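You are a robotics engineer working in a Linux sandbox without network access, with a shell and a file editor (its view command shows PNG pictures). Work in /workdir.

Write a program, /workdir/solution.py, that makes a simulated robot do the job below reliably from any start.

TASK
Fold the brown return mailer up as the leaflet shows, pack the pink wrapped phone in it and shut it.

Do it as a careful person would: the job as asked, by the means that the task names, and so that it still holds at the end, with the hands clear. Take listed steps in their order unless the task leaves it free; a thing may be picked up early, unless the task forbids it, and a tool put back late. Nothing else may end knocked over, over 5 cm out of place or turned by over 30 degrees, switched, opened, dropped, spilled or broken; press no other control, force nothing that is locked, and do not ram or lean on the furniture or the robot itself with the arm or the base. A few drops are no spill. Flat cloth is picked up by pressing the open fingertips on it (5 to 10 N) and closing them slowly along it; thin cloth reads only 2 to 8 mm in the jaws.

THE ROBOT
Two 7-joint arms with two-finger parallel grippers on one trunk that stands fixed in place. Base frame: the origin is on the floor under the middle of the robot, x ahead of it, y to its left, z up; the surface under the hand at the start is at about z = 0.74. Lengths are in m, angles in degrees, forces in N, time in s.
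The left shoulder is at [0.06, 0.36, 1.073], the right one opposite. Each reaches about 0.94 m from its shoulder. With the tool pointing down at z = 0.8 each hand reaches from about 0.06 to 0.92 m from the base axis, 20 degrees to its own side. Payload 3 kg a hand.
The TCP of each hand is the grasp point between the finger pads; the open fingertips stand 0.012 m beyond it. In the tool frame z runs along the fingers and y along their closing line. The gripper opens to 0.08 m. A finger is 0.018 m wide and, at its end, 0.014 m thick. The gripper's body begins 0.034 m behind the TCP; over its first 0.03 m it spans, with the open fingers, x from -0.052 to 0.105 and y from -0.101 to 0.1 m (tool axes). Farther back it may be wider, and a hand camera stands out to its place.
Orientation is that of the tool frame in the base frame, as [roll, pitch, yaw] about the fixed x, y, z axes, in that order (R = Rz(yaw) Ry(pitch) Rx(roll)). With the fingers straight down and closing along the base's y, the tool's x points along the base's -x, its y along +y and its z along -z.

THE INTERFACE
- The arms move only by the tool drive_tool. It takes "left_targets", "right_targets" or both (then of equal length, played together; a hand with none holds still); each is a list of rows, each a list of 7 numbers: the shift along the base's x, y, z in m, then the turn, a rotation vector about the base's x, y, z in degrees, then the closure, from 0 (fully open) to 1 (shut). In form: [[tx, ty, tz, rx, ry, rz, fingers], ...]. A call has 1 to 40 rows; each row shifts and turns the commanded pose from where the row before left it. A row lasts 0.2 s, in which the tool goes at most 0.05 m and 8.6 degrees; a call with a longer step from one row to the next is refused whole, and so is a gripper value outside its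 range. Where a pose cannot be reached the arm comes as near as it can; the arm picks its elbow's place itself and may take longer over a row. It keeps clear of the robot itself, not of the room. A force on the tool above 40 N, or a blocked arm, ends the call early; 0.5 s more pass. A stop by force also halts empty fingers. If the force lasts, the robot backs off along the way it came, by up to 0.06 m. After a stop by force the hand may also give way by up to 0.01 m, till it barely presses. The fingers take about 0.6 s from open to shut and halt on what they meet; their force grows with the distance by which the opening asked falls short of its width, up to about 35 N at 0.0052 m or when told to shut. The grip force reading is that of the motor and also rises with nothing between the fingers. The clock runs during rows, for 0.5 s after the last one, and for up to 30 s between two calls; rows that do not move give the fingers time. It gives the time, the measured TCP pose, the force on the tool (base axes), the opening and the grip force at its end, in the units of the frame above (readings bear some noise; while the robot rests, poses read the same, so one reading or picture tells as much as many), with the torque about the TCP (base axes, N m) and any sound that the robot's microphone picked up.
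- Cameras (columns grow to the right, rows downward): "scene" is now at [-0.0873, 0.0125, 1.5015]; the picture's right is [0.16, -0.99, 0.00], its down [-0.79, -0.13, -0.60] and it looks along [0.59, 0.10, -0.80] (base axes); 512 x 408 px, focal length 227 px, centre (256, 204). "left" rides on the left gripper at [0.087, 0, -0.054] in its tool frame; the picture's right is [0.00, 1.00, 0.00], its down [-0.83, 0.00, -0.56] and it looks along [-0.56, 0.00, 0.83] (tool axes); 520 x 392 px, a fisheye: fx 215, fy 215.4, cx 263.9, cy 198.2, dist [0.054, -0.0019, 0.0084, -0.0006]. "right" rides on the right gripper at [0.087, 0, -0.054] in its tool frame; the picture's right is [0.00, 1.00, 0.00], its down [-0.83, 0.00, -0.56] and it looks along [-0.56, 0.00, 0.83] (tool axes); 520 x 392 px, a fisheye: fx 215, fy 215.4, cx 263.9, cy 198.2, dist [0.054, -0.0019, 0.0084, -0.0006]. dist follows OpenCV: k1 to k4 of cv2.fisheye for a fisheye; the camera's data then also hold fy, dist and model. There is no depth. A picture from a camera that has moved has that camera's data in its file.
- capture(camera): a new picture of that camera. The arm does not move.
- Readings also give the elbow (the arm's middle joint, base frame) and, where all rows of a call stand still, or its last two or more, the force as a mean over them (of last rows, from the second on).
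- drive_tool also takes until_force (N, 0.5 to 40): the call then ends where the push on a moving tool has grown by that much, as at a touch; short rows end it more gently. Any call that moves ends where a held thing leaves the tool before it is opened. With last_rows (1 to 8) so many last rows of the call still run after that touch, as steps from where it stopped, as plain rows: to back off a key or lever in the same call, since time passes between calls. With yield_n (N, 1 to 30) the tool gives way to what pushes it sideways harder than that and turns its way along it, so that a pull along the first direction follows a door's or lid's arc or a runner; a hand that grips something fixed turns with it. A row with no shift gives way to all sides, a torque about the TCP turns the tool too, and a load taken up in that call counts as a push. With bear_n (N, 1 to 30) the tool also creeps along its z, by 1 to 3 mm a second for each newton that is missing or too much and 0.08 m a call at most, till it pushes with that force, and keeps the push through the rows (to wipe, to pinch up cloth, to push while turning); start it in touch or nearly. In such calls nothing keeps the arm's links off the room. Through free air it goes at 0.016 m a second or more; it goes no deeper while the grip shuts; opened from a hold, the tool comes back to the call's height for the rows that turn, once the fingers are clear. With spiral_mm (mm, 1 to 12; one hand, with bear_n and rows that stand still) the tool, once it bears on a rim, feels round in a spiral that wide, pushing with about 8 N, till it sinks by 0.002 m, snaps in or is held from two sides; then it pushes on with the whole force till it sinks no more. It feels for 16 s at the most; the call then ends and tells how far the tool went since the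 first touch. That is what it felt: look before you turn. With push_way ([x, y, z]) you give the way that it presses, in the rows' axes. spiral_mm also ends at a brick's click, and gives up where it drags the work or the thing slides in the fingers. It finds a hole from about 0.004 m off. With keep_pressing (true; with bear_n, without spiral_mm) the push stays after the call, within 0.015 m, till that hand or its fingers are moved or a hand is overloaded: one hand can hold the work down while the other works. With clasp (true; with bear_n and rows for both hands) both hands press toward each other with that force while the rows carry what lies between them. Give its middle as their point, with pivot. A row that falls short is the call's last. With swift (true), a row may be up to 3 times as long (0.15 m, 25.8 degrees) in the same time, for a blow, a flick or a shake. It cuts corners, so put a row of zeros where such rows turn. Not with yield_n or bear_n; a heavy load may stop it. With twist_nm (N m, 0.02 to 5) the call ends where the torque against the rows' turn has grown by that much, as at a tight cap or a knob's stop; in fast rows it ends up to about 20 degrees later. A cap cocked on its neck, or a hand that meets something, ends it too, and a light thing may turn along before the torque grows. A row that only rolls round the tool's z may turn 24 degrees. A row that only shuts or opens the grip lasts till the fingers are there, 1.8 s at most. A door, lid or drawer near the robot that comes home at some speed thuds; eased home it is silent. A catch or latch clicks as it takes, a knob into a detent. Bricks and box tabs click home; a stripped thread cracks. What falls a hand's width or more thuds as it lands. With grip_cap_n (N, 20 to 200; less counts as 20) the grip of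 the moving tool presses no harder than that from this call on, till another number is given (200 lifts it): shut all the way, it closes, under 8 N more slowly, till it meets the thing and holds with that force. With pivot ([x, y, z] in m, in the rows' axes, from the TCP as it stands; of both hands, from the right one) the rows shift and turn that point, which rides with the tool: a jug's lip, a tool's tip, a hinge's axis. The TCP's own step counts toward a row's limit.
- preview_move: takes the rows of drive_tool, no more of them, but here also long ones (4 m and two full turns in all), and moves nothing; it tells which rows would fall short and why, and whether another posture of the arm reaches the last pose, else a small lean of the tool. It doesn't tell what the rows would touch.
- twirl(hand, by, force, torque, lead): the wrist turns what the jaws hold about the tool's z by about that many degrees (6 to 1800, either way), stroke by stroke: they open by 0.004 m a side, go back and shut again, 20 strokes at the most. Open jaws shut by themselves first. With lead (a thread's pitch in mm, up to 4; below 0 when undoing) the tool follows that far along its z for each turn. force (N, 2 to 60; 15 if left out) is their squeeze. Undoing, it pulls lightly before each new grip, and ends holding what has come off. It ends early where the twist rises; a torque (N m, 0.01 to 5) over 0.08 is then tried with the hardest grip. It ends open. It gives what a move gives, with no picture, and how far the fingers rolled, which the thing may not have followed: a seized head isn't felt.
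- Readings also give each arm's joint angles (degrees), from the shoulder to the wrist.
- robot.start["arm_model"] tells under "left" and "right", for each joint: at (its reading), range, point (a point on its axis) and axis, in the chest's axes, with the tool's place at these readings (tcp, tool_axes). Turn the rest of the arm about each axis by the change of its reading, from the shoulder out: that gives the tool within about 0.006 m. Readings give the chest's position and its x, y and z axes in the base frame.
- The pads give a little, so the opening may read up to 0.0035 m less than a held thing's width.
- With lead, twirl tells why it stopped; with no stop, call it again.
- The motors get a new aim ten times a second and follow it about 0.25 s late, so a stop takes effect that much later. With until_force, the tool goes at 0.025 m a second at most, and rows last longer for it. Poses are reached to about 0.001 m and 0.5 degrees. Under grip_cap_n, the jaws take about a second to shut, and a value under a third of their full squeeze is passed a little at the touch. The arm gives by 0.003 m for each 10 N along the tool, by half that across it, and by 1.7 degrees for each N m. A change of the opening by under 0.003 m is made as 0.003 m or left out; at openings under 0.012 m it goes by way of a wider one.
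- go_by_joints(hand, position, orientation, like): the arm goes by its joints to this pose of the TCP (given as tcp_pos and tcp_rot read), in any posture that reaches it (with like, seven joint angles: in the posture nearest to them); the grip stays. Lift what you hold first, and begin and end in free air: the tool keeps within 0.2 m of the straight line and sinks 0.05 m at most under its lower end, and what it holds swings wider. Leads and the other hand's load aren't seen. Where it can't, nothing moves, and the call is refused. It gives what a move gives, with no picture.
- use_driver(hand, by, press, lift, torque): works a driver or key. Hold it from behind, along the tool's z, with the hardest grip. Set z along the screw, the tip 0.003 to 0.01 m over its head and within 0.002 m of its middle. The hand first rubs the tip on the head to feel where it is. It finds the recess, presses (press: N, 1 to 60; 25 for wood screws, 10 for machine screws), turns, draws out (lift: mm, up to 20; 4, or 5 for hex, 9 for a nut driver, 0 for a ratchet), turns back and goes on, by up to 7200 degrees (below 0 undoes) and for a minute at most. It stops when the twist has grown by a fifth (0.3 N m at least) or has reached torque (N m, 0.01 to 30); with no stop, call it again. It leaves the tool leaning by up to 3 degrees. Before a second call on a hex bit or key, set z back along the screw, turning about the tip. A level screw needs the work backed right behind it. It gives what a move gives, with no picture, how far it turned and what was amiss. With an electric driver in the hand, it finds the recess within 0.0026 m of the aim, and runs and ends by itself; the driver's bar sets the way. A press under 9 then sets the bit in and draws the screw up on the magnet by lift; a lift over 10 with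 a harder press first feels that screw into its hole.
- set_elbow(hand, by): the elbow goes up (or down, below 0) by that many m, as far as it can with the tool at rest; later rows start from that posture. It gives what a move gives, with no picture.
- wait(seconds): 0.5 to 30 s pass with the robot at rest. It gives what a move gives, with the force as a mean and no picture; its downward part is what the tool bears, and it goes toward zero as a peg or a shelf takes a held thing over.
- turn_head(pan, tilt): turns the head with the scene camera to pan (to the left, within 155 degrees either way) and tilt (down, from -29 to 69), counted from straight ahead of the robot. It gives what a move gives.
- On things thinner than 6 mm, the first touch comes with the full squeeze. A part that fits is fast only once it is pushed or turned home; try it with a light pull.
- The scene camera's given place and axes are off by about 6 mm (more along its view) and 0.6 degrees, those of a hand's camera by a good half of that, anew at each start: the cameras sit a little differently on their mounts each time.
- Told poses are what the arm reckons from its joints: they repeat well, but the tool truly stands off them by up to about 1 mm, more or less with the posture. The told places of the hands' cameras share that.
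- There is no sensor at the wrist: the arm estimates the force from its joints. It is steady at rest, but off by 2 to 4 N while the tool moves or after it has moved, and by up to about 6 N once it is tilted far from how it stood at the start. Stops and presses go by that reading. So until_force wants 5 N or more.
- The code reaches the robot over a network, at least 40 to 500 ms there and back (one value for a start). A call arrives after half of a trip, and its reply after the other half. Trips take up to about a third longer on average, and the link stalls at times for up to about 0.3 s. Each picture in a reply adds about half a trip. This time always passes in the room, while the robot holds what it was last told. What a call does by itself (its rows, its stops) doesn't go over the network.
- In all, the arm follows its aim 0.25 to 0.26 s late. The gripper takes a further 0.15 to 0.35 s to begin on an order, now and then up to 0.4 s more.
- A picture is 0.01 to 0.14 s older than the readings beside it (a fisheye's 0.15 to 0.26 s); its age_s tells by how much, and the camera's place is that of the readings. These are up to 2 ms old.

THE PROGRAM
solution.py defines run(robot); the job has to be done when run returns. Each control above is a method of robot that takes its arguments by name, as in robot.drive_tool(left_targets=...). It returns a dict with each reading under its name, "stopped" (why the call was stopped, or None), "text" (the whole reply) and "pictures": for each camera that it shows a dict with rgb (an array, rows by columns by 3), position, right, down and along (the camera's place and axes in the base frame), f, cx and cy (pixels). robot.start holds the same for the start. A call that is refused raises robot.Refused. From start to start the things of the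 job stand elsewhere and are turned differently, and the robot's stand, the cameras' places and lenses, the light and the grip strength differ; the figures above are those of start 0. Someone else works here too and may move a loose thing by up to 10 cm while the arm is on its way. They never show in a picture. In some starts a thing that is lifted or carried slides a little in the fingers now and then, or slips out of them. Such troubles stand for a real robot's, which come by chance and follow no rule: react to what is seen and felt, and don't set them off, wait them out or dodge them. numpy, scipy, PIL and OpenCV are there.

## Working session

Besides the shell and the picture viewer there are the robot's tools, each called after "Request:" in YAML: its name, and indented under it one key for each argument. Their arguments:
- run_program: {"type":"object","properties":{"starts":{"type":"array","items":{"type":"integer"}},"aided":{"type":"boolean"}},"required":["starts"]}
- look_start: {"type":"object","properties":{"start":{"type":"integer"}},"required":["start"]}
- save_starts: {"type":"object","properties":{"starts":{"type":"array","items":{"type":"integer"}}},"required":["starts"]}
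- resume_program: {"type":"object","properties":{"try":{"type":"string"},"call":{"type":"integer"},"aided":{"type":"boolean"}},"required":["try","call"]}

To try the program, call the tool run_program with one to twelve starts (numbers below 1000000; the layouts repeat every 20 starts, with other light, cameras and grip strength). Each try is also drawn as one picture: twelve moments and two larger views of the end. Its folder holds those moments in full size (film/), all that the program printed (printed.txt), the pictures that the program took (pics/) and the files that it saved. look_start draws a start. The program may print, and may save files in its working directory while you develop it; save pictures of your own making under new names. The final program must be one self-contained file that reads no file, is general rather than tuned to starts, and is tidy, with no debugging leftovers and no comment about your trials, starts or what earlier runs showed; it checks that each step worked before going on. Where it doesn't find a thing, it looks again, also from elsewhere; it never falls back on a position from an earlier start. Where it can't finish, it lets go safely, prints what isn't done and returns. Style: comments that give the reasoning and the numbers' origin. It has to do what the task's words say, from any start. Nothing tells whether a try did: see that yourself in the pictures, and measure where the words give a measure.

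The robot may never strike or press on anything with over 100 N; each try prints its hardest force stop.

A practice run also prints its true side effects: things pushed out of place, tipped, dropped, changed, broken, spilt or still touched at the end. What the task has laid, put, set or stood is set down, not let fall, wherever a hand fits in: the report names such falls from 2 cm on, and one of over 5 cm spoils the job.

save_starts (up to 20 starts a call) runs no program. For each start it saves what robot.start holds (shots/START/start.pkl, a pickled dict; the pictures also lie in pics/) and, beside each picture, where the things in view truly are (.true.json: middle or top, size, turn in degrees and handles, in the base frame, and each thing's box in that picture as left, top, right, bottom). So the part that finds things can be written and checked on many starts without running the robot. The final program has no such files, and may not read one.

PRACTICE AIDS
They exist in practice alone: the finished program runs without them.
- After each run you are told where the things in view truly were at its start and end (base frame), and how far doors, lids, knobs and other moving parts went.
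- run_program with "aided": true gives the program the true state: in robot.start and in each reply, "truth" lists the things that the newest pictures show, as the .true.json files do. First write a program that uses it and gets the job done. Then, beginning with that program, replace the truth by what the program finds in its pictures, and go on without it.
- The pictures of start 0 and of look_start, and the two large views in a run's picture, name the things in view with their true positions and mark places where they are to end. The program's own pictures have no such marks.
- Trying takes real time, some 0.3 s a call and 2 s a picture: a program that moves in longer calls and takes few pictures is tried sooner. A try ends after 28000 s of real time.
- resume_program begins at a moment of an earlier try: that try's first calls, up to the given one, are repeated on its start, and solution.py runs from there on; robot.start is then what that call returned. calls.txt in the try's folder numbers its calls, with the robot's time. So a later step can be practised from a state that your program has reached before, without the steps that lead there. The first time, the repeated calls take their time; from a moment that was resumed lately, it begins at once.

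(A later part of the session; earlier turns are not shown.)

```bash
cd /workdir; cat src/70_job.py
```

```text
# ---------------------------------------------------------------------------------------------
# The job
# ---------------------------------------------------------------------------------------------

PRISE_PUSH = 6.0  # so far past the edge that the pinned blank slips a little, which caps the force
# Card springs back: a crease bent to 124 degrees keeps 62, one held at 149 for 15 s keeps 87.
WALL_PRESS = 153  # the arm gives by the rest; a crease stiffens past 135, so that part goes slowly
WALL_HOLD_TIME = 15
PHONE_LIFT = 32  # over the trays, and no higher, in case the phone slips
PACKED = Phone(vec(0, 0, 2 * HALF_CARD), 0)  # 10 mm off the middle, a wing would land on it


def ears_of(side):
    return [named("front ear", side), named("back ear", side)]


def strips_of(side):
    return [named(part, side) for part in ("outer", "top", "inner")]


class Job(Watch):
    def __init__(self, robot):
        super().__init__(robot)
        self.undone = "find the mailer and the phone"
        self.spots = []  # (needs, origin) of the stretches of work still to come
        self.latched = set()  # the sides whose tab was heard to click

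    def run(self):
        self.until("find the mailer and the phone", lambda: self.spots, self.plan, look=False)
        self.until("slide the blank to a free spot", self.in_place, self.slide, tries=12)
        self.until("raise the front wall", lambda: self.box["front"] > 78, self.raise_front)
        self.until("raise the back wall", lambda: self.box["back"] > 78, self.raise_back)
        self.spots.pop(0)
        self.until("turn the box to face the robot", self.in_place, self.turn)
        for side in SIDES:
            self.until("fold the ears in", lambda: min(self.box[ear] for ear in ears_of(side)) > 72,
                       lambda: self.fold_ears(side))
        for side in SIDES:
            self.until("roll the side walls over", lambda: self.side_done(side), lambda: self.fold_side(side))
        self.until("pack the phone", self.packed, self.pack, tries=6)
        self.spots.pop(0)
        self.until("bring the box to a spot with room for the lid", self.in_place, self.bring)
        for side in SIDES:
            self.until("fold the lid's wings", lambda: self.wing_done(side), lambda: self.fold_wing(side))
        self.until("shut the lid", self.shut, self.close)

    def until(self, what, done, step, tries=4, look=True):
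        """Do a step and look at the result, till it is as it should be."""
        self.undone = what
        for _ in range(tries):
            if done():
                return
            try:
                step()
            except (Snag, self.robot.Refused) as snag:
                print(f"Trying again to {what}: {snag}")
                self.let_go()
            if look:
                self.look()
        if not done():
            raise Snag("it does not work after several tries")

    def let_go(self):
        """Loosen the jaws, draw the fingers straight back and rise, from whatever they were at."""
        arms = self.arms
        for hand in HANDS:
            for _ in range(2):
                try:
                    arms.resync(hand)
                    if arms.aimed(hand).p[2] < TRAVEL - 5:
                        arms.grip(hand, min(arms.width(hand) + 14, OPEN))
                        back = arms.aimed(hand).backed(55).slow(12)
                        arms.go(hand, [back, back.at_least(TRAVEL).slow(25)])
                    break
                except Snag:
                    continue

    # Getting things into place

    def plan(self):
        self.survey()
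        # Where the arms have room on all sides and reach best.
        self.spots = [self.table.best_spot([wall_needs()], vec(450, 110)),
                      self.table.best_spot([side_needs(-90), side_needs(-97)], vec(465, 60)),
                      self.table.best_spot([lid_needs()], vec(430, 90))]

    def goal(self):
        needs, origin = self.spots[0]
        return dict(x=origin[0], y=origin[1], yaw=needs.yaw)

    def in_place(self):
        return apart(self.box, self.goal()) < 15

    def clear_phone(self, way=()):
        """Move the phone if it lies where card or fingers will go, or too far out for an upright
        hand. Tells whether it did."""
        swept = [BLANK @ spin(Z, yaw).T + vec(x, y) for x, y, yaw in way]
        for needs, origin in self.spots:
            points = needs.points()
            swept.append(points[points[:, 2] < PHONE_HEIGHT + 15] + origin)
        swept = np.vstack(swept)
        gap = self.table.distance_from(swept)[self.table.index(self.phone.outline())].min()
        if gap > 20 and within_easy_reach(self.phone):
            return False
        place = plan_parking(self.table, self.phone, swept)
        held = self.pick_phone(far=True)
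        turn = spin(Z, place.yaw - np.degrees(np.arctan2(held.R[1, 0], held.R[0, 0])))
        self.arms.set_frame(0, 0, 0)
        held = held.moved(-self.phone.middle).turned(turn).moved(place.middle)
        self.lay_phone([held.moved(Z * PHONE_LIFT)], held)
        self.phone = place
        self.believe(self.box)
        return True

    def pick_phone(self, far=False):
        """Returns the pose, in the base frame, at which the jaws shut; with far, it may lean."""
        arms = self.arms
        arms.set_frame(0, 0, 0)
        try:
            for _ in range(4):
                grasp = grasping(self.phone, spin(Z, 235) @ X)  # the camera toward the robot or its right
                self.fly({RIGHT: grasp.moved(Z * 75)})
                seen = find_phone(self.capture([RIGHT]), self.box["z"])
                if seen is None:
                    self.phone = self.seek_phone()
                    continue
                moved = np.linalg.norm(seen.middle - self.phone.middle) + abs(wrap(2 * (seen.yaw - self.phone.yaw))) / 2
                self.phone = seen
                if moved < 10:
                    break
            else:
                raise Snag("the phone does not stay where it was seen")
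            if not far and not within_easy_reach(self.phone):
                raise Snag("the phone has been moved far out")
            grasp = grasping(self.phone, grasp.R[:, 0])
            arms.go(RIGHT, [grasp.moved(Z * 25).slow(25), grasp.slow(6)])
            if arms.actual(RIGHT).p[2] > grasp.p[2] + 4:
                raise Snag("a finger has come down on the phone")
            arms.grip(RIGHT, 0)
            if not self.holds_phone():
                raise Snag("the phone is not in the jaws")
            arms.go(RIGHT, [grasp.jaws(0).moved(Z * PHONE_LIFT).slow(10)])
            return grasp.jaws(0)
        finally:
            self.believe(self.box)

    def holds_phone(self):
        return abs(self.arms.width(RIGHT) - PHONE_WIDTH) < 8

    def lay_phone(self, way, place):
        """Carry the phone that way to its place; if the arm can't, back to where it lay."""
        arms = self.arms
        way = [pose.slow(20) for pose in (arms.aimed(RIGHT), *way)]
        try:
            arms.go(RIGHT, way[1:])
        except Snag:
            if self.holds_phone():
                corners = np.array([pose.p for pose in way])
                off = np.linalg.norm(corners - arms.aimed(RIGHT).p, axis=1)
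                passed = np.argmin(off[:-1] + off[1:] - np.linalg.norm(np.diff(corners, axis=0), axis=1))
                arms.go(RIGHT, way[passed::-1])
                self.set_phone_down(way[0].moved(-PHONE_LIFT * Z))
            raise
        if not self.holds_phone():
            raise Snag("the phone has slipped out of the jaws")
        self.set_phone_down(place)

    def set_phone_down(self, place):
        arms = self.arms
        arms.go(RIGHT, [place.moved(Z * 8).slow(10), place.slow(3)])
        arms.grip(RIGHT, PHONE_WIDTH + 7)
        arms.go(RIGHT, [arms.aimed(RIGHT).moved(Z * 50).slow(10)])

    def slide(self):
        """Cage the flat blank between both hands' fingertips, without squeezing it, and slide it."""
        cage, first_part, way = plan_slide(self.table, self.box, self.spots[0][1])
        if self.clear_phone(way):
            return
        corners = corners_of(cage, self.box["yaw"])

        def caging(yaw, gap=1):
            return {hand: in_corner(corner, yaw, gap) for hand, corner in corners.items()}

        self.approach({hand: pose.moved(Z * 70) for hand, pose in caging(self.box["yaw"], 5).items()})
        self.arms.move({hand: descent(pose) for hand, pose in caging(self.box["yaw"], 5).items()})
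        self.carry(caging, first_part, 6, 1.5)
        self.arms.move({hand: [pose.slow(3), pose.moved(Z * 40)] for hand, pose in caging(self.box["yaw"], 5).items()})

    def turn(self):
        """Lead the box by the top of its upright lid."""
        if self.clear_phone():
            return
        top = on_panel(self.box, "tuck", 0, TUCK_DEPTH)
        pinch = Pose(top - 8 * Z, upright(X), 50)
        self.rest([LEFT])
        self.approach({RIGHT: pinch.moved(Z * 45)})
        self.arms.go(RIGHT, [pinch.slow(15)])
        self.arms.grip(RIGHT, 0)
        self.lead(RIGHT, 15)
        self.arms.grip(RIGHT, 50)
        self.arms.go(RIGHT, [self.arms.aimed(RIGHT).moved(Z * 45)])

    def lead(self, hand, lift):
        """Turn the box and slide it to its spot with the hand that holds it, that end off the table."""
        held, (x, y, yaw) = self.arms.aimed(hand), self.goal().values()
        self.arms.go(hand, [held.moved(Z * lift).slow(5)])
        self.carry(lambda _: {hand: held.moved(Z * lift)}, [(self.box["x"], self.box["y"], yaw), (x, y, yaw)], 10, 6)
        self.arms.go(hand, [held.slow(4)])

    # The front and back walls

    def prise(self):
        """No finger gets under flat card. So the front edge is prised up, about the back crease,
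        till that crease keeps a bend that leaves the edge in the air.

        If the edge slips off early, the small bend sets it higher on the pad the second time.
        """
        arms = self.arms
        for _ in range(2):
            arms.go(RIGHT, descent(prising(0, -6), 40))
            slack = arms.width(RIGHT)
            arms.go(RIGHT, [prising(0, 0).slow(3), prising(0, PRISE_PUSH).slow(1.5)]
                    + [prising(angle, PRISE_PUSH) for angle in (0, 1, 3, *range(6, 43, 6))])
            held = arms.width(RIGHT) > slack + 0.7  # the edge pushes the jaws open by 1 to 2 mm
            arms.go(RIGHT, [prising(*at) for at in ((37, PRISE_PUSH), (31, 5.5), (25, 4.5), (20, 3), (17, 0), (17, -12))])
            if held:
                break
        self.crept(3.5 * Y)

    def raise_front(self):
        if apart(self.box, self.goal()) > 35:
            return self.slide()
        if self.clear_phone():
            return
        arms, begun = self.arms, self.box["front"]
        near, hold, pin = (holding(22, y, Y, 24, 64) for y in (-12, 26, 82))
        edge, start = prising(0, -6), max(22, begun - 12)
        self.approach({LEFT: pin.moved(Z * 60), RIGHT: edge.moved(Z * 60)})
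        self.expect({"front": 87, "base": 10, "back": 0, **{named("front ear", side): -10 for side in SIDES}})
        if begun < 18:
            arms.go(LEFT, pinning(pin))
            self.prise()
            start, ramp = 26, on_front(22).moved(2.5 * Y)  # the edge lands well up the fingers
            arms.go(RIGHT, descent(ramp.moved(-25 * Y)) + [ramp.slow(8)])
            arms.go(LEFT, [pin.moved(Z * 11).slow(5), pin.moved(Z * 42)] + pinning(near, 26))
        else:
            arms.go(RIGHT, descent(on_front(start).moved(-25 * Y), 60))
            arms.go(LEFT, pinning(near, 60))
            arms.go(RIGHT, [on_front(start).slow(8)])
        # While the wall is low it would lever the base up, so the base is held near it at first.
        arms.go(RIGHT, [on_front(angle) for angle in (*steps(start, 84, 6), *steps(84, 34, 8))])
        arms.go(LEFT, [near.moved(Z * 11).slow(5), near.moved(Z * 22)] + pinning(hold, 13))
        arms.go(RIGHT, [on_front(angle) for angle in (*steps(34, 134, 6), *steps(134, WALL_PRESS, 1.5))])
        arms.wait(WALL_HOLD_TIME)
        arms.go(RIGHT, [on_front(angle) for angle in steps(WALL_PRESS, 70, 7)] + [on_front(70).moved(vec(0, -20, 40))])
        arms.go(LEFT, [hold.moved(Z * 11).slow(5), hold.moved(vec(0, 60, 60))])

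    def raise_back(self):
        arms, begun = self.arms, self.box["back"] + self.box["base"]
        start = max(5.5, begun - (3 if begun < 30 else 10))
        behind = on_back(start).moved(25 * Y)
        self.approach({LEFT: behind.moved(Z * 60), RIGHT: BACK_HOLD.moved(Z * 90)}, right=-10)
        self.expect({"back": 87, "base": 0, "lid": 0, "tuck": 0, **{named("wing", side): 0 for side in SIDES},
                     **{named("back ear", side): -10 for side in SIDES}})
        arms.move({LEFT: descent(behind), RIGHT: pinning(BACK_HOLD)})
        arms.go(LEFT, [on_back(start).slow(8)] + [on_back(angle) for angle in steps(start, 125, 5)])
        # The fingers slide down to the wall itself, lest the lid's crease give way instead.
        down = zip(range(128, 144, 3), (96, 84, 72, 60, 48, 38))
        arms.go(LEFT, [on_back(*at) for at in down] + [on_back(angle, 35) for angle in steps(143, WALL_PRESS, 1.5)])
        arms.wait(WALL_HOLD_TIME)
        up = zip(range(148, 81, -6), (36, 38, 42, 48, 56, 66, 78, 92, 108, 126, 146, 165))
        arms.go(LEFT, [on_back(*at) for at in up] + [on_back(80).moved(vec(0, 20, 30))])
        arms.go(RIGHT, [BACK_HOLD.moved(Z * 11).slow(5), BACK_HOLD.moved(vec(-20, 0, 60))])

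    # The ears and the side walls

    def fold_ears(self, side):
        if apart(self.box, self.goal()) > 35:
            return self.turn()
        if self.clear_phone():
            return
        arms, worker, holder = self.arms, hand_at(side), hand_at(-side)
        walls = {-1: self.box["front"], 1: self.box["back"]}
        ears = dict(zip(walls, (self.box[ear] for ear in ears_of(side))))
        hold, aside = ear_hold(side), past_ear(side, -1, 60, 0).moved(vec(0, 35, 100))
        self.approach({worker: aside, holder: hold.moved(Z * 100)}, right=0 if worker == RIGHT else 35)
        self.expect({**dict.fromkeys(ears_of(side), 85), "front": 80, "back": 80})
        arms.go(holder, pinning(hold, 60))
        # A finger sweeps an ear round and in, till it keeps about 60 degrees.
        round_and_in = ((33, 10), (28, 28), (17, 43), (0, 46), (-11, 46), (20, 46))
        flat = [wall for wall in walls if ears[wall] < 45]
        if flat:
            clear = at_ear(side, -1, 58, 0, 85).moved(vec(side * 20, -20, 90))
            arms.go(worker, [clear])
            for wall in flat:
                behind = min(-17, EAR_LENGTH * sin(ears[wall]) - 9)
                arms.go(worker, [at_ear(side, wall, 58, behind, walls[wall])], still=3)
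                arms.go(worker, [at_ear(side, wall, 33, behind, walls[wall])]
                        + [at_ear(side, wall, *at, walls[wall]).slow(10) for at in round_and_in]
                        + [at_ear(side, wall, 58, 46, walls[wall])])
            arms.go(worker, [clear, aside])
        # One finger then presses it back almost onto its wall, so that it keeps a right angle.
        arms.go(worker, [past_ear(side, -1, 34, 20).moved(Z * 40)])
        for wall in walls:
            arms.go(worker, [past_ear(side, wall, 34, 20)]
                    + [past_ear(side, wall, *at).slow(10) for at in ((0, 24), (-18, 25), (-28, 16), (-31, 8))], still=2)
            arms.go(worker, [past_ear(side, wall, *at).slow(12) for at in ((-22, 22), (0, 26), (34, 24))])
        arms.move({worker: [past_ear(side, 1, 64, 44).moved(Z * 100)],
                   holder: [hold.moved(Z * 11).slow(5), hold.moved(Z * 70), hold.moved(vec(-60 * side, -30, 130))]})

    def side_done(self, side):
        return side in self.latched and self.box[named("outer", side)] > 80

    def fold_side(self, side):
        if apart(self.box, self.goal()) > 35:
            return self.turn()
        if self.clear_phone():
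            return
        arms, worker, holder = self.arms, hand_at(side), hand_at(-side)
        outward, begun = side * X, self.box[named("outer", side)]
        pinch, ramp = on_front_wall(-56 * side, 27, 27, 48), under_side(side, 16)
        self.approach({holder: pinch.moved(vec(-30 * side, -10, 110)), worker: ramp.moved(40 * outward + 100 * Z)},
                      right=30 if worker == RIGHT else 45)
        self.expect({**dict.fromkeys(strips_of(side), 90), "front": 88, "back": 88, "lid": 0})
        self.latched.discard(side)
        arms.go(holder, [pinch.moved(Z * 35), pinch.slow(12)])
        arms.grip(holder, 0)
        pinch = pinch.jaws(0)
        if begun < 15:
            # Tipped back by its front wall, the box lifts the side flap off the table; a sloping
            # finger goes under the flap, and the box is set down again.
            arms.go(worker, descent(ramp.moved(25 * outward)))
            tipped = [pinch.turned(spin(X, -angle), vec(0, HALF_WIDTH + 1)) for angle in (0, 1, 2, 4, 8, 14, 20, 26)]
            arms.go(holder, tipped)
            arms.go(worker, [ramp.slow(8)])
            arms.go(holder, tipped[::-1] + [pinch.moved(-1.5 * Z).slow(0.8)])
            arms.go(worker, [under_side(side, angle) for angle in (19, *range(24, 66, 5), 58, 50, 42, 34)]
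                    + [under_side(side, 34).moved(30 * outward + 10 * Z)])
        if not self.latched:
            self.straighten_back(side)
        self.roll_over(side)
        arms.grip(holder, 40)
        arms.go(holder, [arms.aimed(holder).backed(45).slow(15)])

    def straighten_back(self, side):
        """The ears have pushed the back wall out; a push on the lid brings it upright again."""
        arms, hand = self.arms, hand_at(side)
        arms.go(hand, [arms.aimed(hand).at_least(TRAVEL), behind_lid(side, 135, 205), behind_lid(side, 135, 162),
                       behind_lid(side, 38, 162).slow(15)], still=1)
        arms.go(hand, [behind_lid(side, 75, 162), behind_lid(side, 75, 205), behind_lid(side, 0, 205).moved(side * 140 * X)])

    def roll_over(self, side):
        arms, hand, clicks = self.arms, hand_at(side), self.arms.clicks
        first = raising_side(side, 26)
        arms.go(hand, [first.moved(vec(30 * side, 0, 40)), first.moved(side * 15 * X)])
        arms.go(hand, [raising_side(side, angle) for angle in (26, *steps(26, 90, 6))]
                + [rolling_side(side, angle) for angle in range(10, 91, 10)])
        # Astride the wall, the inner finger takes the inner strip down and draws it to the wall.
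        arms.go(hand, [astride_side(side, 59, 38, 44).slow(5), astride_side(side, 61, 26, 36).slow(5)])
        for x, height in ((66, 18), (70.5, 13.5), (75, 10.5), (79, 8.5)):
            arms.go(hand, [astride_side(side, x, height, 95.5 - x).slow(4)], still=1)
        # The tab takes its slot only within a millimetre, so the jaws narrow by halves of one.
        for width in np.arange(11.5, 8.4, -0.5):
            if arms.clicks > clicks:
                break
            arms.go(hand, [astride_side(side, 90.2 - 8, 12, 16)], still=1)
            arms.go(hand, [astride_side(side, 90.2 - width / 2, height, width) for height in (12, 12, 12, 10, 8)], still=1)
        arms.grip(hand, 26)
        arms.go(hand, [arms.aimed(hand).moved(Z * 58).slow(10)])
        # A press of about 20 N on the ridge seats the tab.
        ridge = touching(vec(96 * side, -8, RIDGE + HALF_CARD), upright(-Y), 0)
        arms.go(hand, [ridge.moved(Z * 14)], still=3)
        arms.go(hand, [ridge.moved(Z * 2).slow(6), ridge.moved(-8.5 * Z).slow(1.5)], still=1)
        arms.go(hand, [ridge.moved(Z * 22), ridge.moved(vec(80 * side, 0, 80))])
        if arms.clicks > clicks:
            self.latched.add(side)
            self.loose -= set(strips_of(side)[1:])

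    # The phone and the lid

    def phone_offset(self):
        return self.arms.axes.T @ (self.phone.middle - self.arms.origin)

    def packed(self):
        """From aside the walls hide part of the phone, so that it seems up to 30 mm off."""
        return (np.abs(self.phone_offset()[:2]) < (45, 28)).all()

    def take_front_wall(self, pose):
        self.approach({LEFT: pose.moved(Z * 70)})
        self.arms.go(LEFT, [pose.moved(Z * 35), pose.slow(12)])
        self.arms.grip(LEFT, 0)

    def pack(self):
        if apart(self.box, self.goal()) > 35:
            return self.bring()
        if self.clear_phone():
            return
        arms = self.arms
        self.take_front_wall(STEADYING)
        camera = self.pick_phone().R[:, 0]
        black_end = arms.axes @ X * np.sign(camera @ spin(Z, self.phone.yaw) @ X)  # once it is packed
        # The hand is wider than the box: it comes in over the front wall and pushes the lid back.
        self.expect({"lid": -30})
        place = on_phone(PACKED, X, 0)
        x, y, _ = arms.aimed(RIGHT).p
        # Till it is down, the phone keeps 10 mm farther from the fingers on the front wall.
        way = [(230, y, 29)] * int(x < 220 and y > 0)
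        way += [(230, -105, 29), (100, -105, 53), (12, -105, 53), (12, -40, 53), (10, 0, 53), (10, 0, 14)]
        self.lay_phone([place.moved(point) for point in way], place)
        self.centre_phone(place, black_end)
        arms.go(RIGHT, [place.jaws(None).moved(at).slow(15) for at in (vec(0, -60, 70), vec(120, -80, 120))])
        arms.grip(LEFT, 36)
        # The hand straightens as it rises, or its wrist would come too near its shoulder.
        arms.go(LEFT, [on_front_wall(x, lean, height, 36).slow(15) for x, lean, height in ((-60, 28, 58), (-110, 10, 90))])

    def centre_phone(self, place, black_end):
        """It may have slid in the jaws. They never come nearer to the other hand than at place."""
        for _ in range(2):
            seen = find_phone(self.capture([RIGHT]), self.box["z"] + 2 * HALF_CARD, black_end)
            self.phone = seen or self.phone
            off = self.phone_offset()[0] + 3  # its shaded end face, toward the camera, does not show pink
            if not seen or not self.packed() or abs(off) < 5:
                return
            grasp, place = place.moved(X * max(off, 0)), place.moved(X * max(-off, 0))
            self.arms.go(RIGHT, [grasp.jaws(None).moved(Z * 45), grasp.jaws(None).slow(6)])
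            self.arms.grip(RIGHT, 0)
            self.arms.go(RIGHT, [grasp.moved(Z * 8).slow(4)])
            self.set_phone_down(place)

    def bring(self):
        """Lead the open box by its front wall."""
        self.rest([RIGHT])
        self.take_front_wall(LEADING)
        offset, packed = self.phone_offset(), self.packed()
        self.lead(LEFT, 3)
        if packed:
            self.phone = Phone(self.arms.origin + self.arms.axes @ offset, self.box["yaw"])
        self.arms.grip(LEFT, 36)
        self.arms.go(LEFT, [LEADING.jaws(None).moved(Z * 45).slow(15)])

    def wing_done(self, side):
        """The wing is seen nearly edge on, so its angle is only good to 25 degrees."""
        return self.box[named("wing", side)] > 60 and (side != SIDES[-1] or self.box["tuck"] > 45)

    def fold_wing(self, side):
        """One hand holds the lid upright; the other folds the wing round and pinches it flat.

        While the last wing is pinched, the first hand is free to fold the tuck flap.
        """
        if apart(self.box, self.goal()) > 35:
            return self.bring()
        arms, worker, holder = self.arms, hand_at(side), hand_at(-side)
        lid = self.box["back"] + self.box["lid"] - 89
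        with_tuck, wide = side == SIDES[-1], 60 if self.box["tuck"] < 20 else OPEN
        behind = folding_wing(side, -20, 24)
        self.approach({holder: on_lid_top(side, lid, wide, 60), worker: behind.moved(vec(110 * side, -30, 40))})
        self.expect({named("wing", side): 95, "lid": -12, "tuck": 60 * with_tuck})
        arms.go(holder, [on_lid_top(side, lid, wide).slow(12)])
        arms.grip(holder, 0)
        arms.go(holder, [on_lid_top(side, angle, 0, -0.5) for angle in steps(lid, 0, 4)])
        # The finger's back pushes farther and farther out, so that the other finger clears the lid.
        round_to = [folding_wing(side, angle, np.interp(angle, (30, 50, 60, 90), (24, 27, 29, 40)))
                    for angle in range(-10, 91, 10)]
        arms.go(worker, [behind.moved(side * 40 * X), behind] + round_to
                + [folding_wing(side, angle, 26) for angle in range(100, 141, 10)] + [folding_wing(side, 145, 28, 30)]
                + [at_wing(side, vec(side * x, -out), width) for x, out, width in ((52, 15, 24), (50, 14, 19))])
        arms.grip(holder, 40)
        arms.go(holder, [on_lid_top(side, 0, 50, 50)])
        # Two seconds of pinching, in one call, make the wing keep 95 degrees; ten would make 103.
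        pinch, eased = at_wing(side, vec(side * 50, -4.5), 6).jaws(0), at_wing(side, vec(side * 50, -15.5), 17)
        pinching = [pinch] * 10 + [pinch.jaws(eased.w), eased]
        if with_tuck:
            self.fold_tuck(side, pinching)
        else:
            arms.go(worker, pinching)
        # The jaws open wider than the wing is long, or its edge would jam on the pad as that leaves.
        off = [at_wing(side, vec(side * x, -42), 72) for x in (50, 100, 150)]
        arms.go(worker, [off[0].slow(1.5), off[1].slow(12), off[2].moved(Z * 28)])

    def fold_tuck(self, side, pinching):
        """Round to where it will keep 60 degrees, while the other hand's pinch holds the lid."""
        hand, behind, free = hand_at(-side), folding_tuck(side, -35, 33), folding_tuck(side, 90.5, 31)
        self.arms.go(hand, [behind.moved(Z * 30), behind])
        round_to = ((0, 32), (25, 32), (48, 33), (68, 38), (90, 45), (103, 31), (115, 31), (125, 31))
        wait_for_jaws = [behind] * 3
        self.arms.move({hand: wait_for_jaws + [folding_tuck(side, *at) for at in round_to], hand_at(side): pinching})
        self.arms.go(hand, [folding_tuck(side, angle, 31) for angle in (115, 105, 95)]
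                     + [free.moved(Z * 25), free.moved(Z * 70)])

    def shut(self):
        return self.box["back"] + self.box["lid"] > 179

    def close(self):
        # Left to itself the lid springs back to 45 degrees; past 68 its tuck flap is in and holds it.
        if self.box["lid"] > 68:
            return self.press_lid()
        if apart(self.box, self.goal()) > 35 and self.box["lid"] < 10:
            return self.bring()
        arms, pusher, hook = self.arms, RIGHT, LEFT
        lid, tuck = self.box["back"] + self.box["lid"] - 89, self.box["tuck"]
        over = drawing_lid(lid, tuck, 10)
        self.rest([hook])
        if arms.rolled_over(pusher):
            self.start_afresh(pusher)
        self.approach({pusher: over.moved(Z * 50)}, right=-20)
        self.expect({"lid": 91, "tuck": 90, **{named("wing", side): 95 for side in SIDES}})
        arms.go(pusher, [over.slow(10)] + [drawing_lid(angle, tuck).slow(8) for angle in (lid, *steps(lid, 60, 5))])
        # The other hand takes the lid over; the pusher slides the box some 6 mm back against it.
        grip = hooking(hook, 30).moved(6 * Y)
        arms.go(hook, [grip.moved(vec(-160, 50, 160)), grip.moved(vec(-60, 50, 70)), grip.moved(vec(0, 30, 40)),
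                       grip.moved(vec(0, 6, 6)), grip.slow(3)])
        self.crept(6 * Y)
        arms.move({pusher: [arms.aimed(pusher).moved(vec(0, -12, 8)), on_tuck(30, 45, 32)],
                   hook: [hooking(hook, 30).moved(-1.5 * Z).slow(2)]})
        arms.go(pusher, [on_tuck(30, angle) for angle in (55, 65, 75, 85, 95, 102, 108, 112)])
        # The tuck flap, held bent past a right angle, goes in behind the front wall.
        for opening, y, z in ((26, -39, 61), (22, -41, 58), (18, -44, 57), (15, -46.5, 57)):
            arms.move({hook: [hooking(hook, opening).moved(-2 * Z).slow(2)], pusher: [before_tuck(vec(0, y, z)).slow(2)]})
        arms.go(pusher, [before_tuck(vec(0, -60, 60)).slow(5), before_tuck(vec(0, -120, 100))])
        home = hooking(hook, 0, 12, 72)
        arms.go(hook, [hooking(hook, *at).moved(-2.5 * Z).slow(3) for at in ((10, 28, 62), (5, 20, 66), (0, 12, 72))]
                + [home.moved(-4 * Z).slow(2)], still=2)
        arms.go(hook, [home.moved(vec(0, 3, 10)).slow(3), home.moved(vec(0, 3, 60))])

    def press_lid(self):
        """Straight down, which does not slide the box; 4 mm of overtravel make about 12 N."""
        home = touching(vec(0, -28, RIDGE), upright(X), 24)
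        self.rest([LEFT])
        self.approach({RIGHT: home.moved(Z * 90)})
        self.expect({"lid": 91, "tuck": 90})
        self.arms.go(RIGHT, [home.moved(Z * 32), home.moved(-3 * Z).slow(1.5)], still=2)
        self.arms.go(RIGHT, [home.moved(Z * 30).slow(8)])
```

```bash
cd /workdir; cat src/00_head.py src/10_arms.py src/90_run.py
```

```text
"""Fold the return mailer as its leaflet shows, pack the phone in it and shut it.

Order of work: slide the flat blank to a free spot, raise the front and back walls, turn the
blank to face the robot, fold the four ears in, roll both side walls over into their slots, lay
the phone in, crease the lid's wings and tuck flap, and shut the lid.

Lengths are in mm, angles in degrees, forces in N. Most poses are given in the box frame: its
origin lies on the table under the middle of the base panel, x runs along the long side, y toward
the lid, z up. Side +1 is the end at +x, side -1 the other.
"""
from contextlib import suppress
from itertools import zip_longest
from typing import NamedTuple

import cv2
import numpy as np
from scipy import ndimage
from scipy.optimize import least_squares
from scipy.spatial.transform import Rotation

LEFT, RIGHT = "left", "right"
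HANDS = (LEFT, RIGHT)
OUTWARD = {LEFT: 1, RIGHT: -1}  # the sign of the base's y on each hand's own side
X, Y, Z = np.eye(3)


class Snag(Exception):
    """A step did not go as it should."""


class OutOfReach(Snag):
    """An arm came only near a pose."""

    def __init__(self, hands):
        super().__init__("a pose is out of reach")
        self.hands = list(hands)


def sin(degrees):
    return np.sin(np.radians(degrees))


def cos(degrees):
    return np.cos(np.radians(degrees))


def wrap(degrees):
    return (degrees + 180) % 360 - 180


def vec(x, y, z=0.0):
    return np.array([x, y, z], float)


def spin(axis, degrees):
    """The matrix of a turn about a unit axis."""
    return Rotation.from_rotvec(np.asarray(axis, float) * degrees, degrees=True).as_matrix()


def steps(first, last, most):
    """Even values from just after first up to last, no more than most apart."""
    return np.linspace(first, last, max(1, int(np.ceil(abs(last - first) / most))) + 1)[1:]


# ---------------------------------------------------------------------------------------------
# The arms
# ---------------------------------------------------------------------------------------------

TIP = 12.4  # the fingertips stand this far beyond the TCP
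HALF_FINGER = 9.0  # half of a finger's width, along the tool's x
FINGER = 14.0  # a finger's thickness, along the closing line
PAD_GIVE = 0.3  # by how much fingertips and card yield to a light touch
OPEN = 80.0
FAST = 45.0  # mm a row; the robot allows 50
TURN = 8.0  # degrees a row; the robot allows 8.6
SHOULDERS = {hand: vec(60, 360 * OUTWARD[hand], 333) for hand in HANDS}  # z over the table
# How far the elbows swing outward about the line from shoulder to wrist. Each wrist bulges 125 mm
# toward the other arm, and this turns the bulge away.
ELBOWS = {LEFT: 42, RIGHT: 35}


class Pose(NamedTuple):
    """Where a hand is to be, how wide its jaws are (None: as before) and how fast it goes there."""

    p: np.ndarray
    R: np.ndarray
    w: float = None
    speed: float = FAST

    def moved(self, shift):
        return self._replace(p=self.p + shift)

    def at_least(self, height):
        return self.moved(Z * max(height - self.p[2], 0))

    def backed(self, distance):
        """Drawn back along the fingers."""
        return self.moved(-distance * self.R[:, 2])

    def turned(self, turn, about=(0, 0, 0)):
        return self._replace(p=about + turn @ (self.p - about), R=turn @ self.R)

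    def halfway_to(self, other):
        turn = Rotation.from_matrix(other.R @ self.R.T).as_rotvec()
        return other._replace(p=(self.p + other.p) / 2, R=Rotation.from_rotvec(turn / 2).as_matrix() @ self.R)

    def away_from(self, other):
        """A degree counts as 2 mm."""
        return max(np.linalg.norm(self.p - other.p), 2 * np.degrees(Rotation.from_matrix(self.R @ other.R.T).magnitude()))

    def jaws(self, width):
        return self._replace(w=width)

    def slow(self, speed):
        return self._replace(speed=speed)


class Leg(NamedTuple):
    step: np.ndarray
    count: int
    end: Pose


def leaning(toward, degrees, camera):
    """A hand whose wrist leans that far toward a level direction, its camera on the given side."""
    z = -Z * cos(degrees) - np.asarray(toward) * sin(degrees)
    x = camera - z * (camera @ z)
    x = x / np.linalg.norm(x)
    return np.column_stack([x, np.cross(z, x), z])


def upright(camera):
    return leaning(X, 0, camera)


def touching(point, R, width, corner=0.0):
    """The pose whose fingertips are at point; corner picks their edge along the tool's x."""
    return Pose(point - R @ (corner, 0, TIP), R, width)


def descent(pose, height=22):
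    """Down to a pose on the table or the card: the last 7 mm slowly, as the arm lags its aim."""
    return [pose.moved(Z * height).slow(25), pose.moved(Z * 7).slow(8), pose.slow(2)]


class Arms:
    """Moves the hands through poses that are given in the current frame."""

    def __init__(self, robot):
        self.robot = robot
        self.reply = robot.start
        self.clicks = 0
        self.table = {hand: 740.0 for hand in HANDS}  # as each arm reckons it; set by touch
        self.set_frame(0, 0, 0)
        self.aim = {}
        for hand in HANDS:
            self.aim[hand] = self.reading(hand)

    def set_frame(self, x, y, yaw):
        self.origin, self.axes = vec(x, y), spin(Z, yaw)

    def to_base(self, hand, pose):
        return pose.turned(self.axes).moved(self.origin + Z * self.table[hand])

    def to_frame(self, hand, pose):
        return pose.moved(-self.origin - Z * self.table[hand]).turned(self.axes.T)

    def reading(self, hand):
        R = Rotation.from_euler("xyz", self.reply[hand + "_tcp_rot"], degrees=True).as_matrix()
        return Pose(np.multiply(self.reply[hand + "_tcp_pos"], 1000), R, self.width(hand))

    def aimed(self, hand):
        return self.to_frame(hand, self.aim[hand]).slow(FAST)

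    def actual(self, hand):
        return self.to_frame(hand, self.reading(hand))

    def width(self, hand):
        return 1000 * self.reply[hand + "_gripper_width"]

    def force(self, hand):
        return self.axes.T @ self.reply[hand + "_ft_force"]

    def resync(self, hand):
        """Rows are relative to the robot's own aim, which a stop sets back to where the hand is."""
        self.aim[hand] = self.reading(hand).jaws(self.aim[hand].w)

    def legs(self, hand, way):
        """For each pose of a way: the step to it as a row would give it, and the rows that it takes."""
        legs, last = [], self.aim[hand]
        for pose in way:
            pose = self.to_base(hand, pose.jaws(last.w) if pose.w is None else pose)
            shift = pose.p - last.p
            turn = Rotation.from_matrix(pose.R @ last.R.T).as_rotvec(degrees=True)
            count = max(np.linalg.norm(shift) / pose.speed, np.linalg.norm(turn) / TURN)
            legs.append(Leg(np.r_[shift / 1000, turn], max(1, int(np.ceil(count - 1e-6))), pose))
            last = pose
        return legs

    def move(self, ways, still=0):
        """Play a list of poses for each hand named, pose for pose in step; then stand still."""
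        legs = {hand: self.legs(hand, way) for hand, way in ways.items()}
        counts = [max(leg.count for leg in pair if leg) for pair in zip_longest(*legs.values())]
        rows = {}
        for hand, own in legs.items():
            rows[hand] = [[*(leg.step / count).tolist(), float(np.clip(1 - leg.end.w / OPEN, 0, 1))]
                          for leg, count in zip(own, counts) for _ in range(count)]
            rows[hand] += [[0.0] * 6 + rows[hand][-1][6:]] * (sum(counts) + still - len(rows[hand]))
        ends = {hand: own[-1].end for hand, own in legs.items()}
        for first in range(0, sum(counts) + still, 40):
            self.take(self.robot.drive_tool(
                **{hand + "_targets": own[first:first + 40] for hand, own in rows.items()}))
            if self.reply["stopped"] or "out of reach" in self.reply["text"]:
                return self.cut_short(ways, ends, still)
        self.aim.update(ends)

    def cut_short(self, ways, ends, still):
        for hand in ways:
            self.aim[hand] = self.reading(hand).jaws(ends[hand].w)
        why = self.reply["stopped"]
        if not why:
            raise OutOfReach(ways)
        # Card that gives way between closing jaws is reported as lost, though nothing was held.
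        if "left the tool" not in why or max(np.linalg.norm(ends[hand].p - self.aim[hand].p) for hand in ways) > 15:
            raise Snag(why)
        self.move({hand: [way[-1].slow(5)] for hand, way in ways.items()}, still)

    def reach(self, targets, within):
        """A move through free air, which an arm that falls short may go on with."""
        for _ in range(3):
            with suppress(OutOfReach):
                self.move({hand: [pose] for hand, pose in targets.items()}, still=2)
            targets = {hand: pose for hand, pose in targets.items() if self.actual(hand).away_from(pose) > within}
            if not targets:
                return
            for hand in targets:
                self.resync(hand)
        raise OutOfReach(targets)

    def take(self, reply):
        self.reply = reply
        self.clicks += "click" in reply["text"]

    def go(self, hand, way, still=0):
        self.move({hand: way}, still)

    def grip(self, hand, width):
        """Two more rows pass, since the jaws begin up to 0.4 s late."""
        self.go(hand, [self.aimed(hand).jaws(width)], still=2)

    def wait(self, seconds):
        self.take(self.robot.wait(seconds=seconds))

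    def model(self, hand, angles):
        """By the robot's model of an arm: the tool's pose as mm, and the elbow's swing."""
        model = self.robot.start["arm_model"][hand]
        joints, tool = np.array(model["point"]), Pose(np.array(model["tcp"]), np.transpose(model["tool_axes"]))
        for index in reversed(range(len(joints))):
            turn, about = spin(model["axis"][index], angles[index] - model["at"][index]), joints[index].copy()
            tool, joints[index:] = tool.turned(turn, about), about + (joints[index:] - about) @ turn.T
        elbow, wrist = joints[3] - joints[0], joints[4] - joints[0]
        aside = np.cross(Z, wrist)
        above = np.cross(wrist, aside) / np.linalg.norm(wrist)
        swing = OUTWARD[hand] * np.degrees(np.arctan2(elbow @ aside, elbow @ above))
        return np.r_[1000 * tool.p, 200 * tool.R.ravel()], swing

    def rolled_over(self, hand):
        """With its first joint turned to the back, an arm cannot swing its elbow inward."""
        first, second = self.reply[hand + "_joint angles"][:2]
        return abs(first) > 90 and second < 0

    def swing_elbow(self, hand, swing, slack):
        """With the hand in free air; in steps of 18 degrees, which keep it within 20 mm of its place."""
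        angles = np.array(self.reply[hand + "_joint angles"])
        limits = np.transpose(self.robot.start["arm_model"][hand]["range"]) + [[3], [-3]]
        tool, now = self.model(hand, angles)
        # From an upper arm that leans back, the shoulder would roll over. Only the left arm may.
        if abs(now - swing) < slack or (hand == RIGHT and angles[1] < 0 and angles[0] > -90):
            return
        for goal in steps(now, swing, 18):
            def error(trial):
                there, swung = self.model(hand, trial)
                return np.r_[there - tool, 0.1 * (swung - goal)]  # the swing yields at a joint's end

            like = least_squares(error, np.clip(angles, *limits), bounds=limits, max_nfev=60).x
            if np.abs(like - angles).max() < 4:
                break
            if not self.go_by_joints(hand, self.reading(hand), like):
                break
            angles = like

    def go_by_joints(self, hand, pose, like):
        """To a pose in the base frame. Tells whether the robot found a way."""
        orientation = Rotation.from_matrix(pose.R).as_euler("xyz", degrees=True)
        try:
            self.take(self.robot.go_by_joints(hand=hand, position=(pose.p / 1000).tolist(),
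                                              orientation=orientation.tolist(), like=[float(a) for a in like]))
        except self.robot.Refused:
            return False
        self.resync(hand)
        return True

def run(robot):
    job = Job(robot)
    try:
        job.run()
    except (Snag, robot.Refused) as snag:
        job.let_go()
        print(f"Not done: could not {job.undone} ({snag}), nor do the steps after it.")
        return
    print("The mailer is folded, with the phone in it, and shut.")
```

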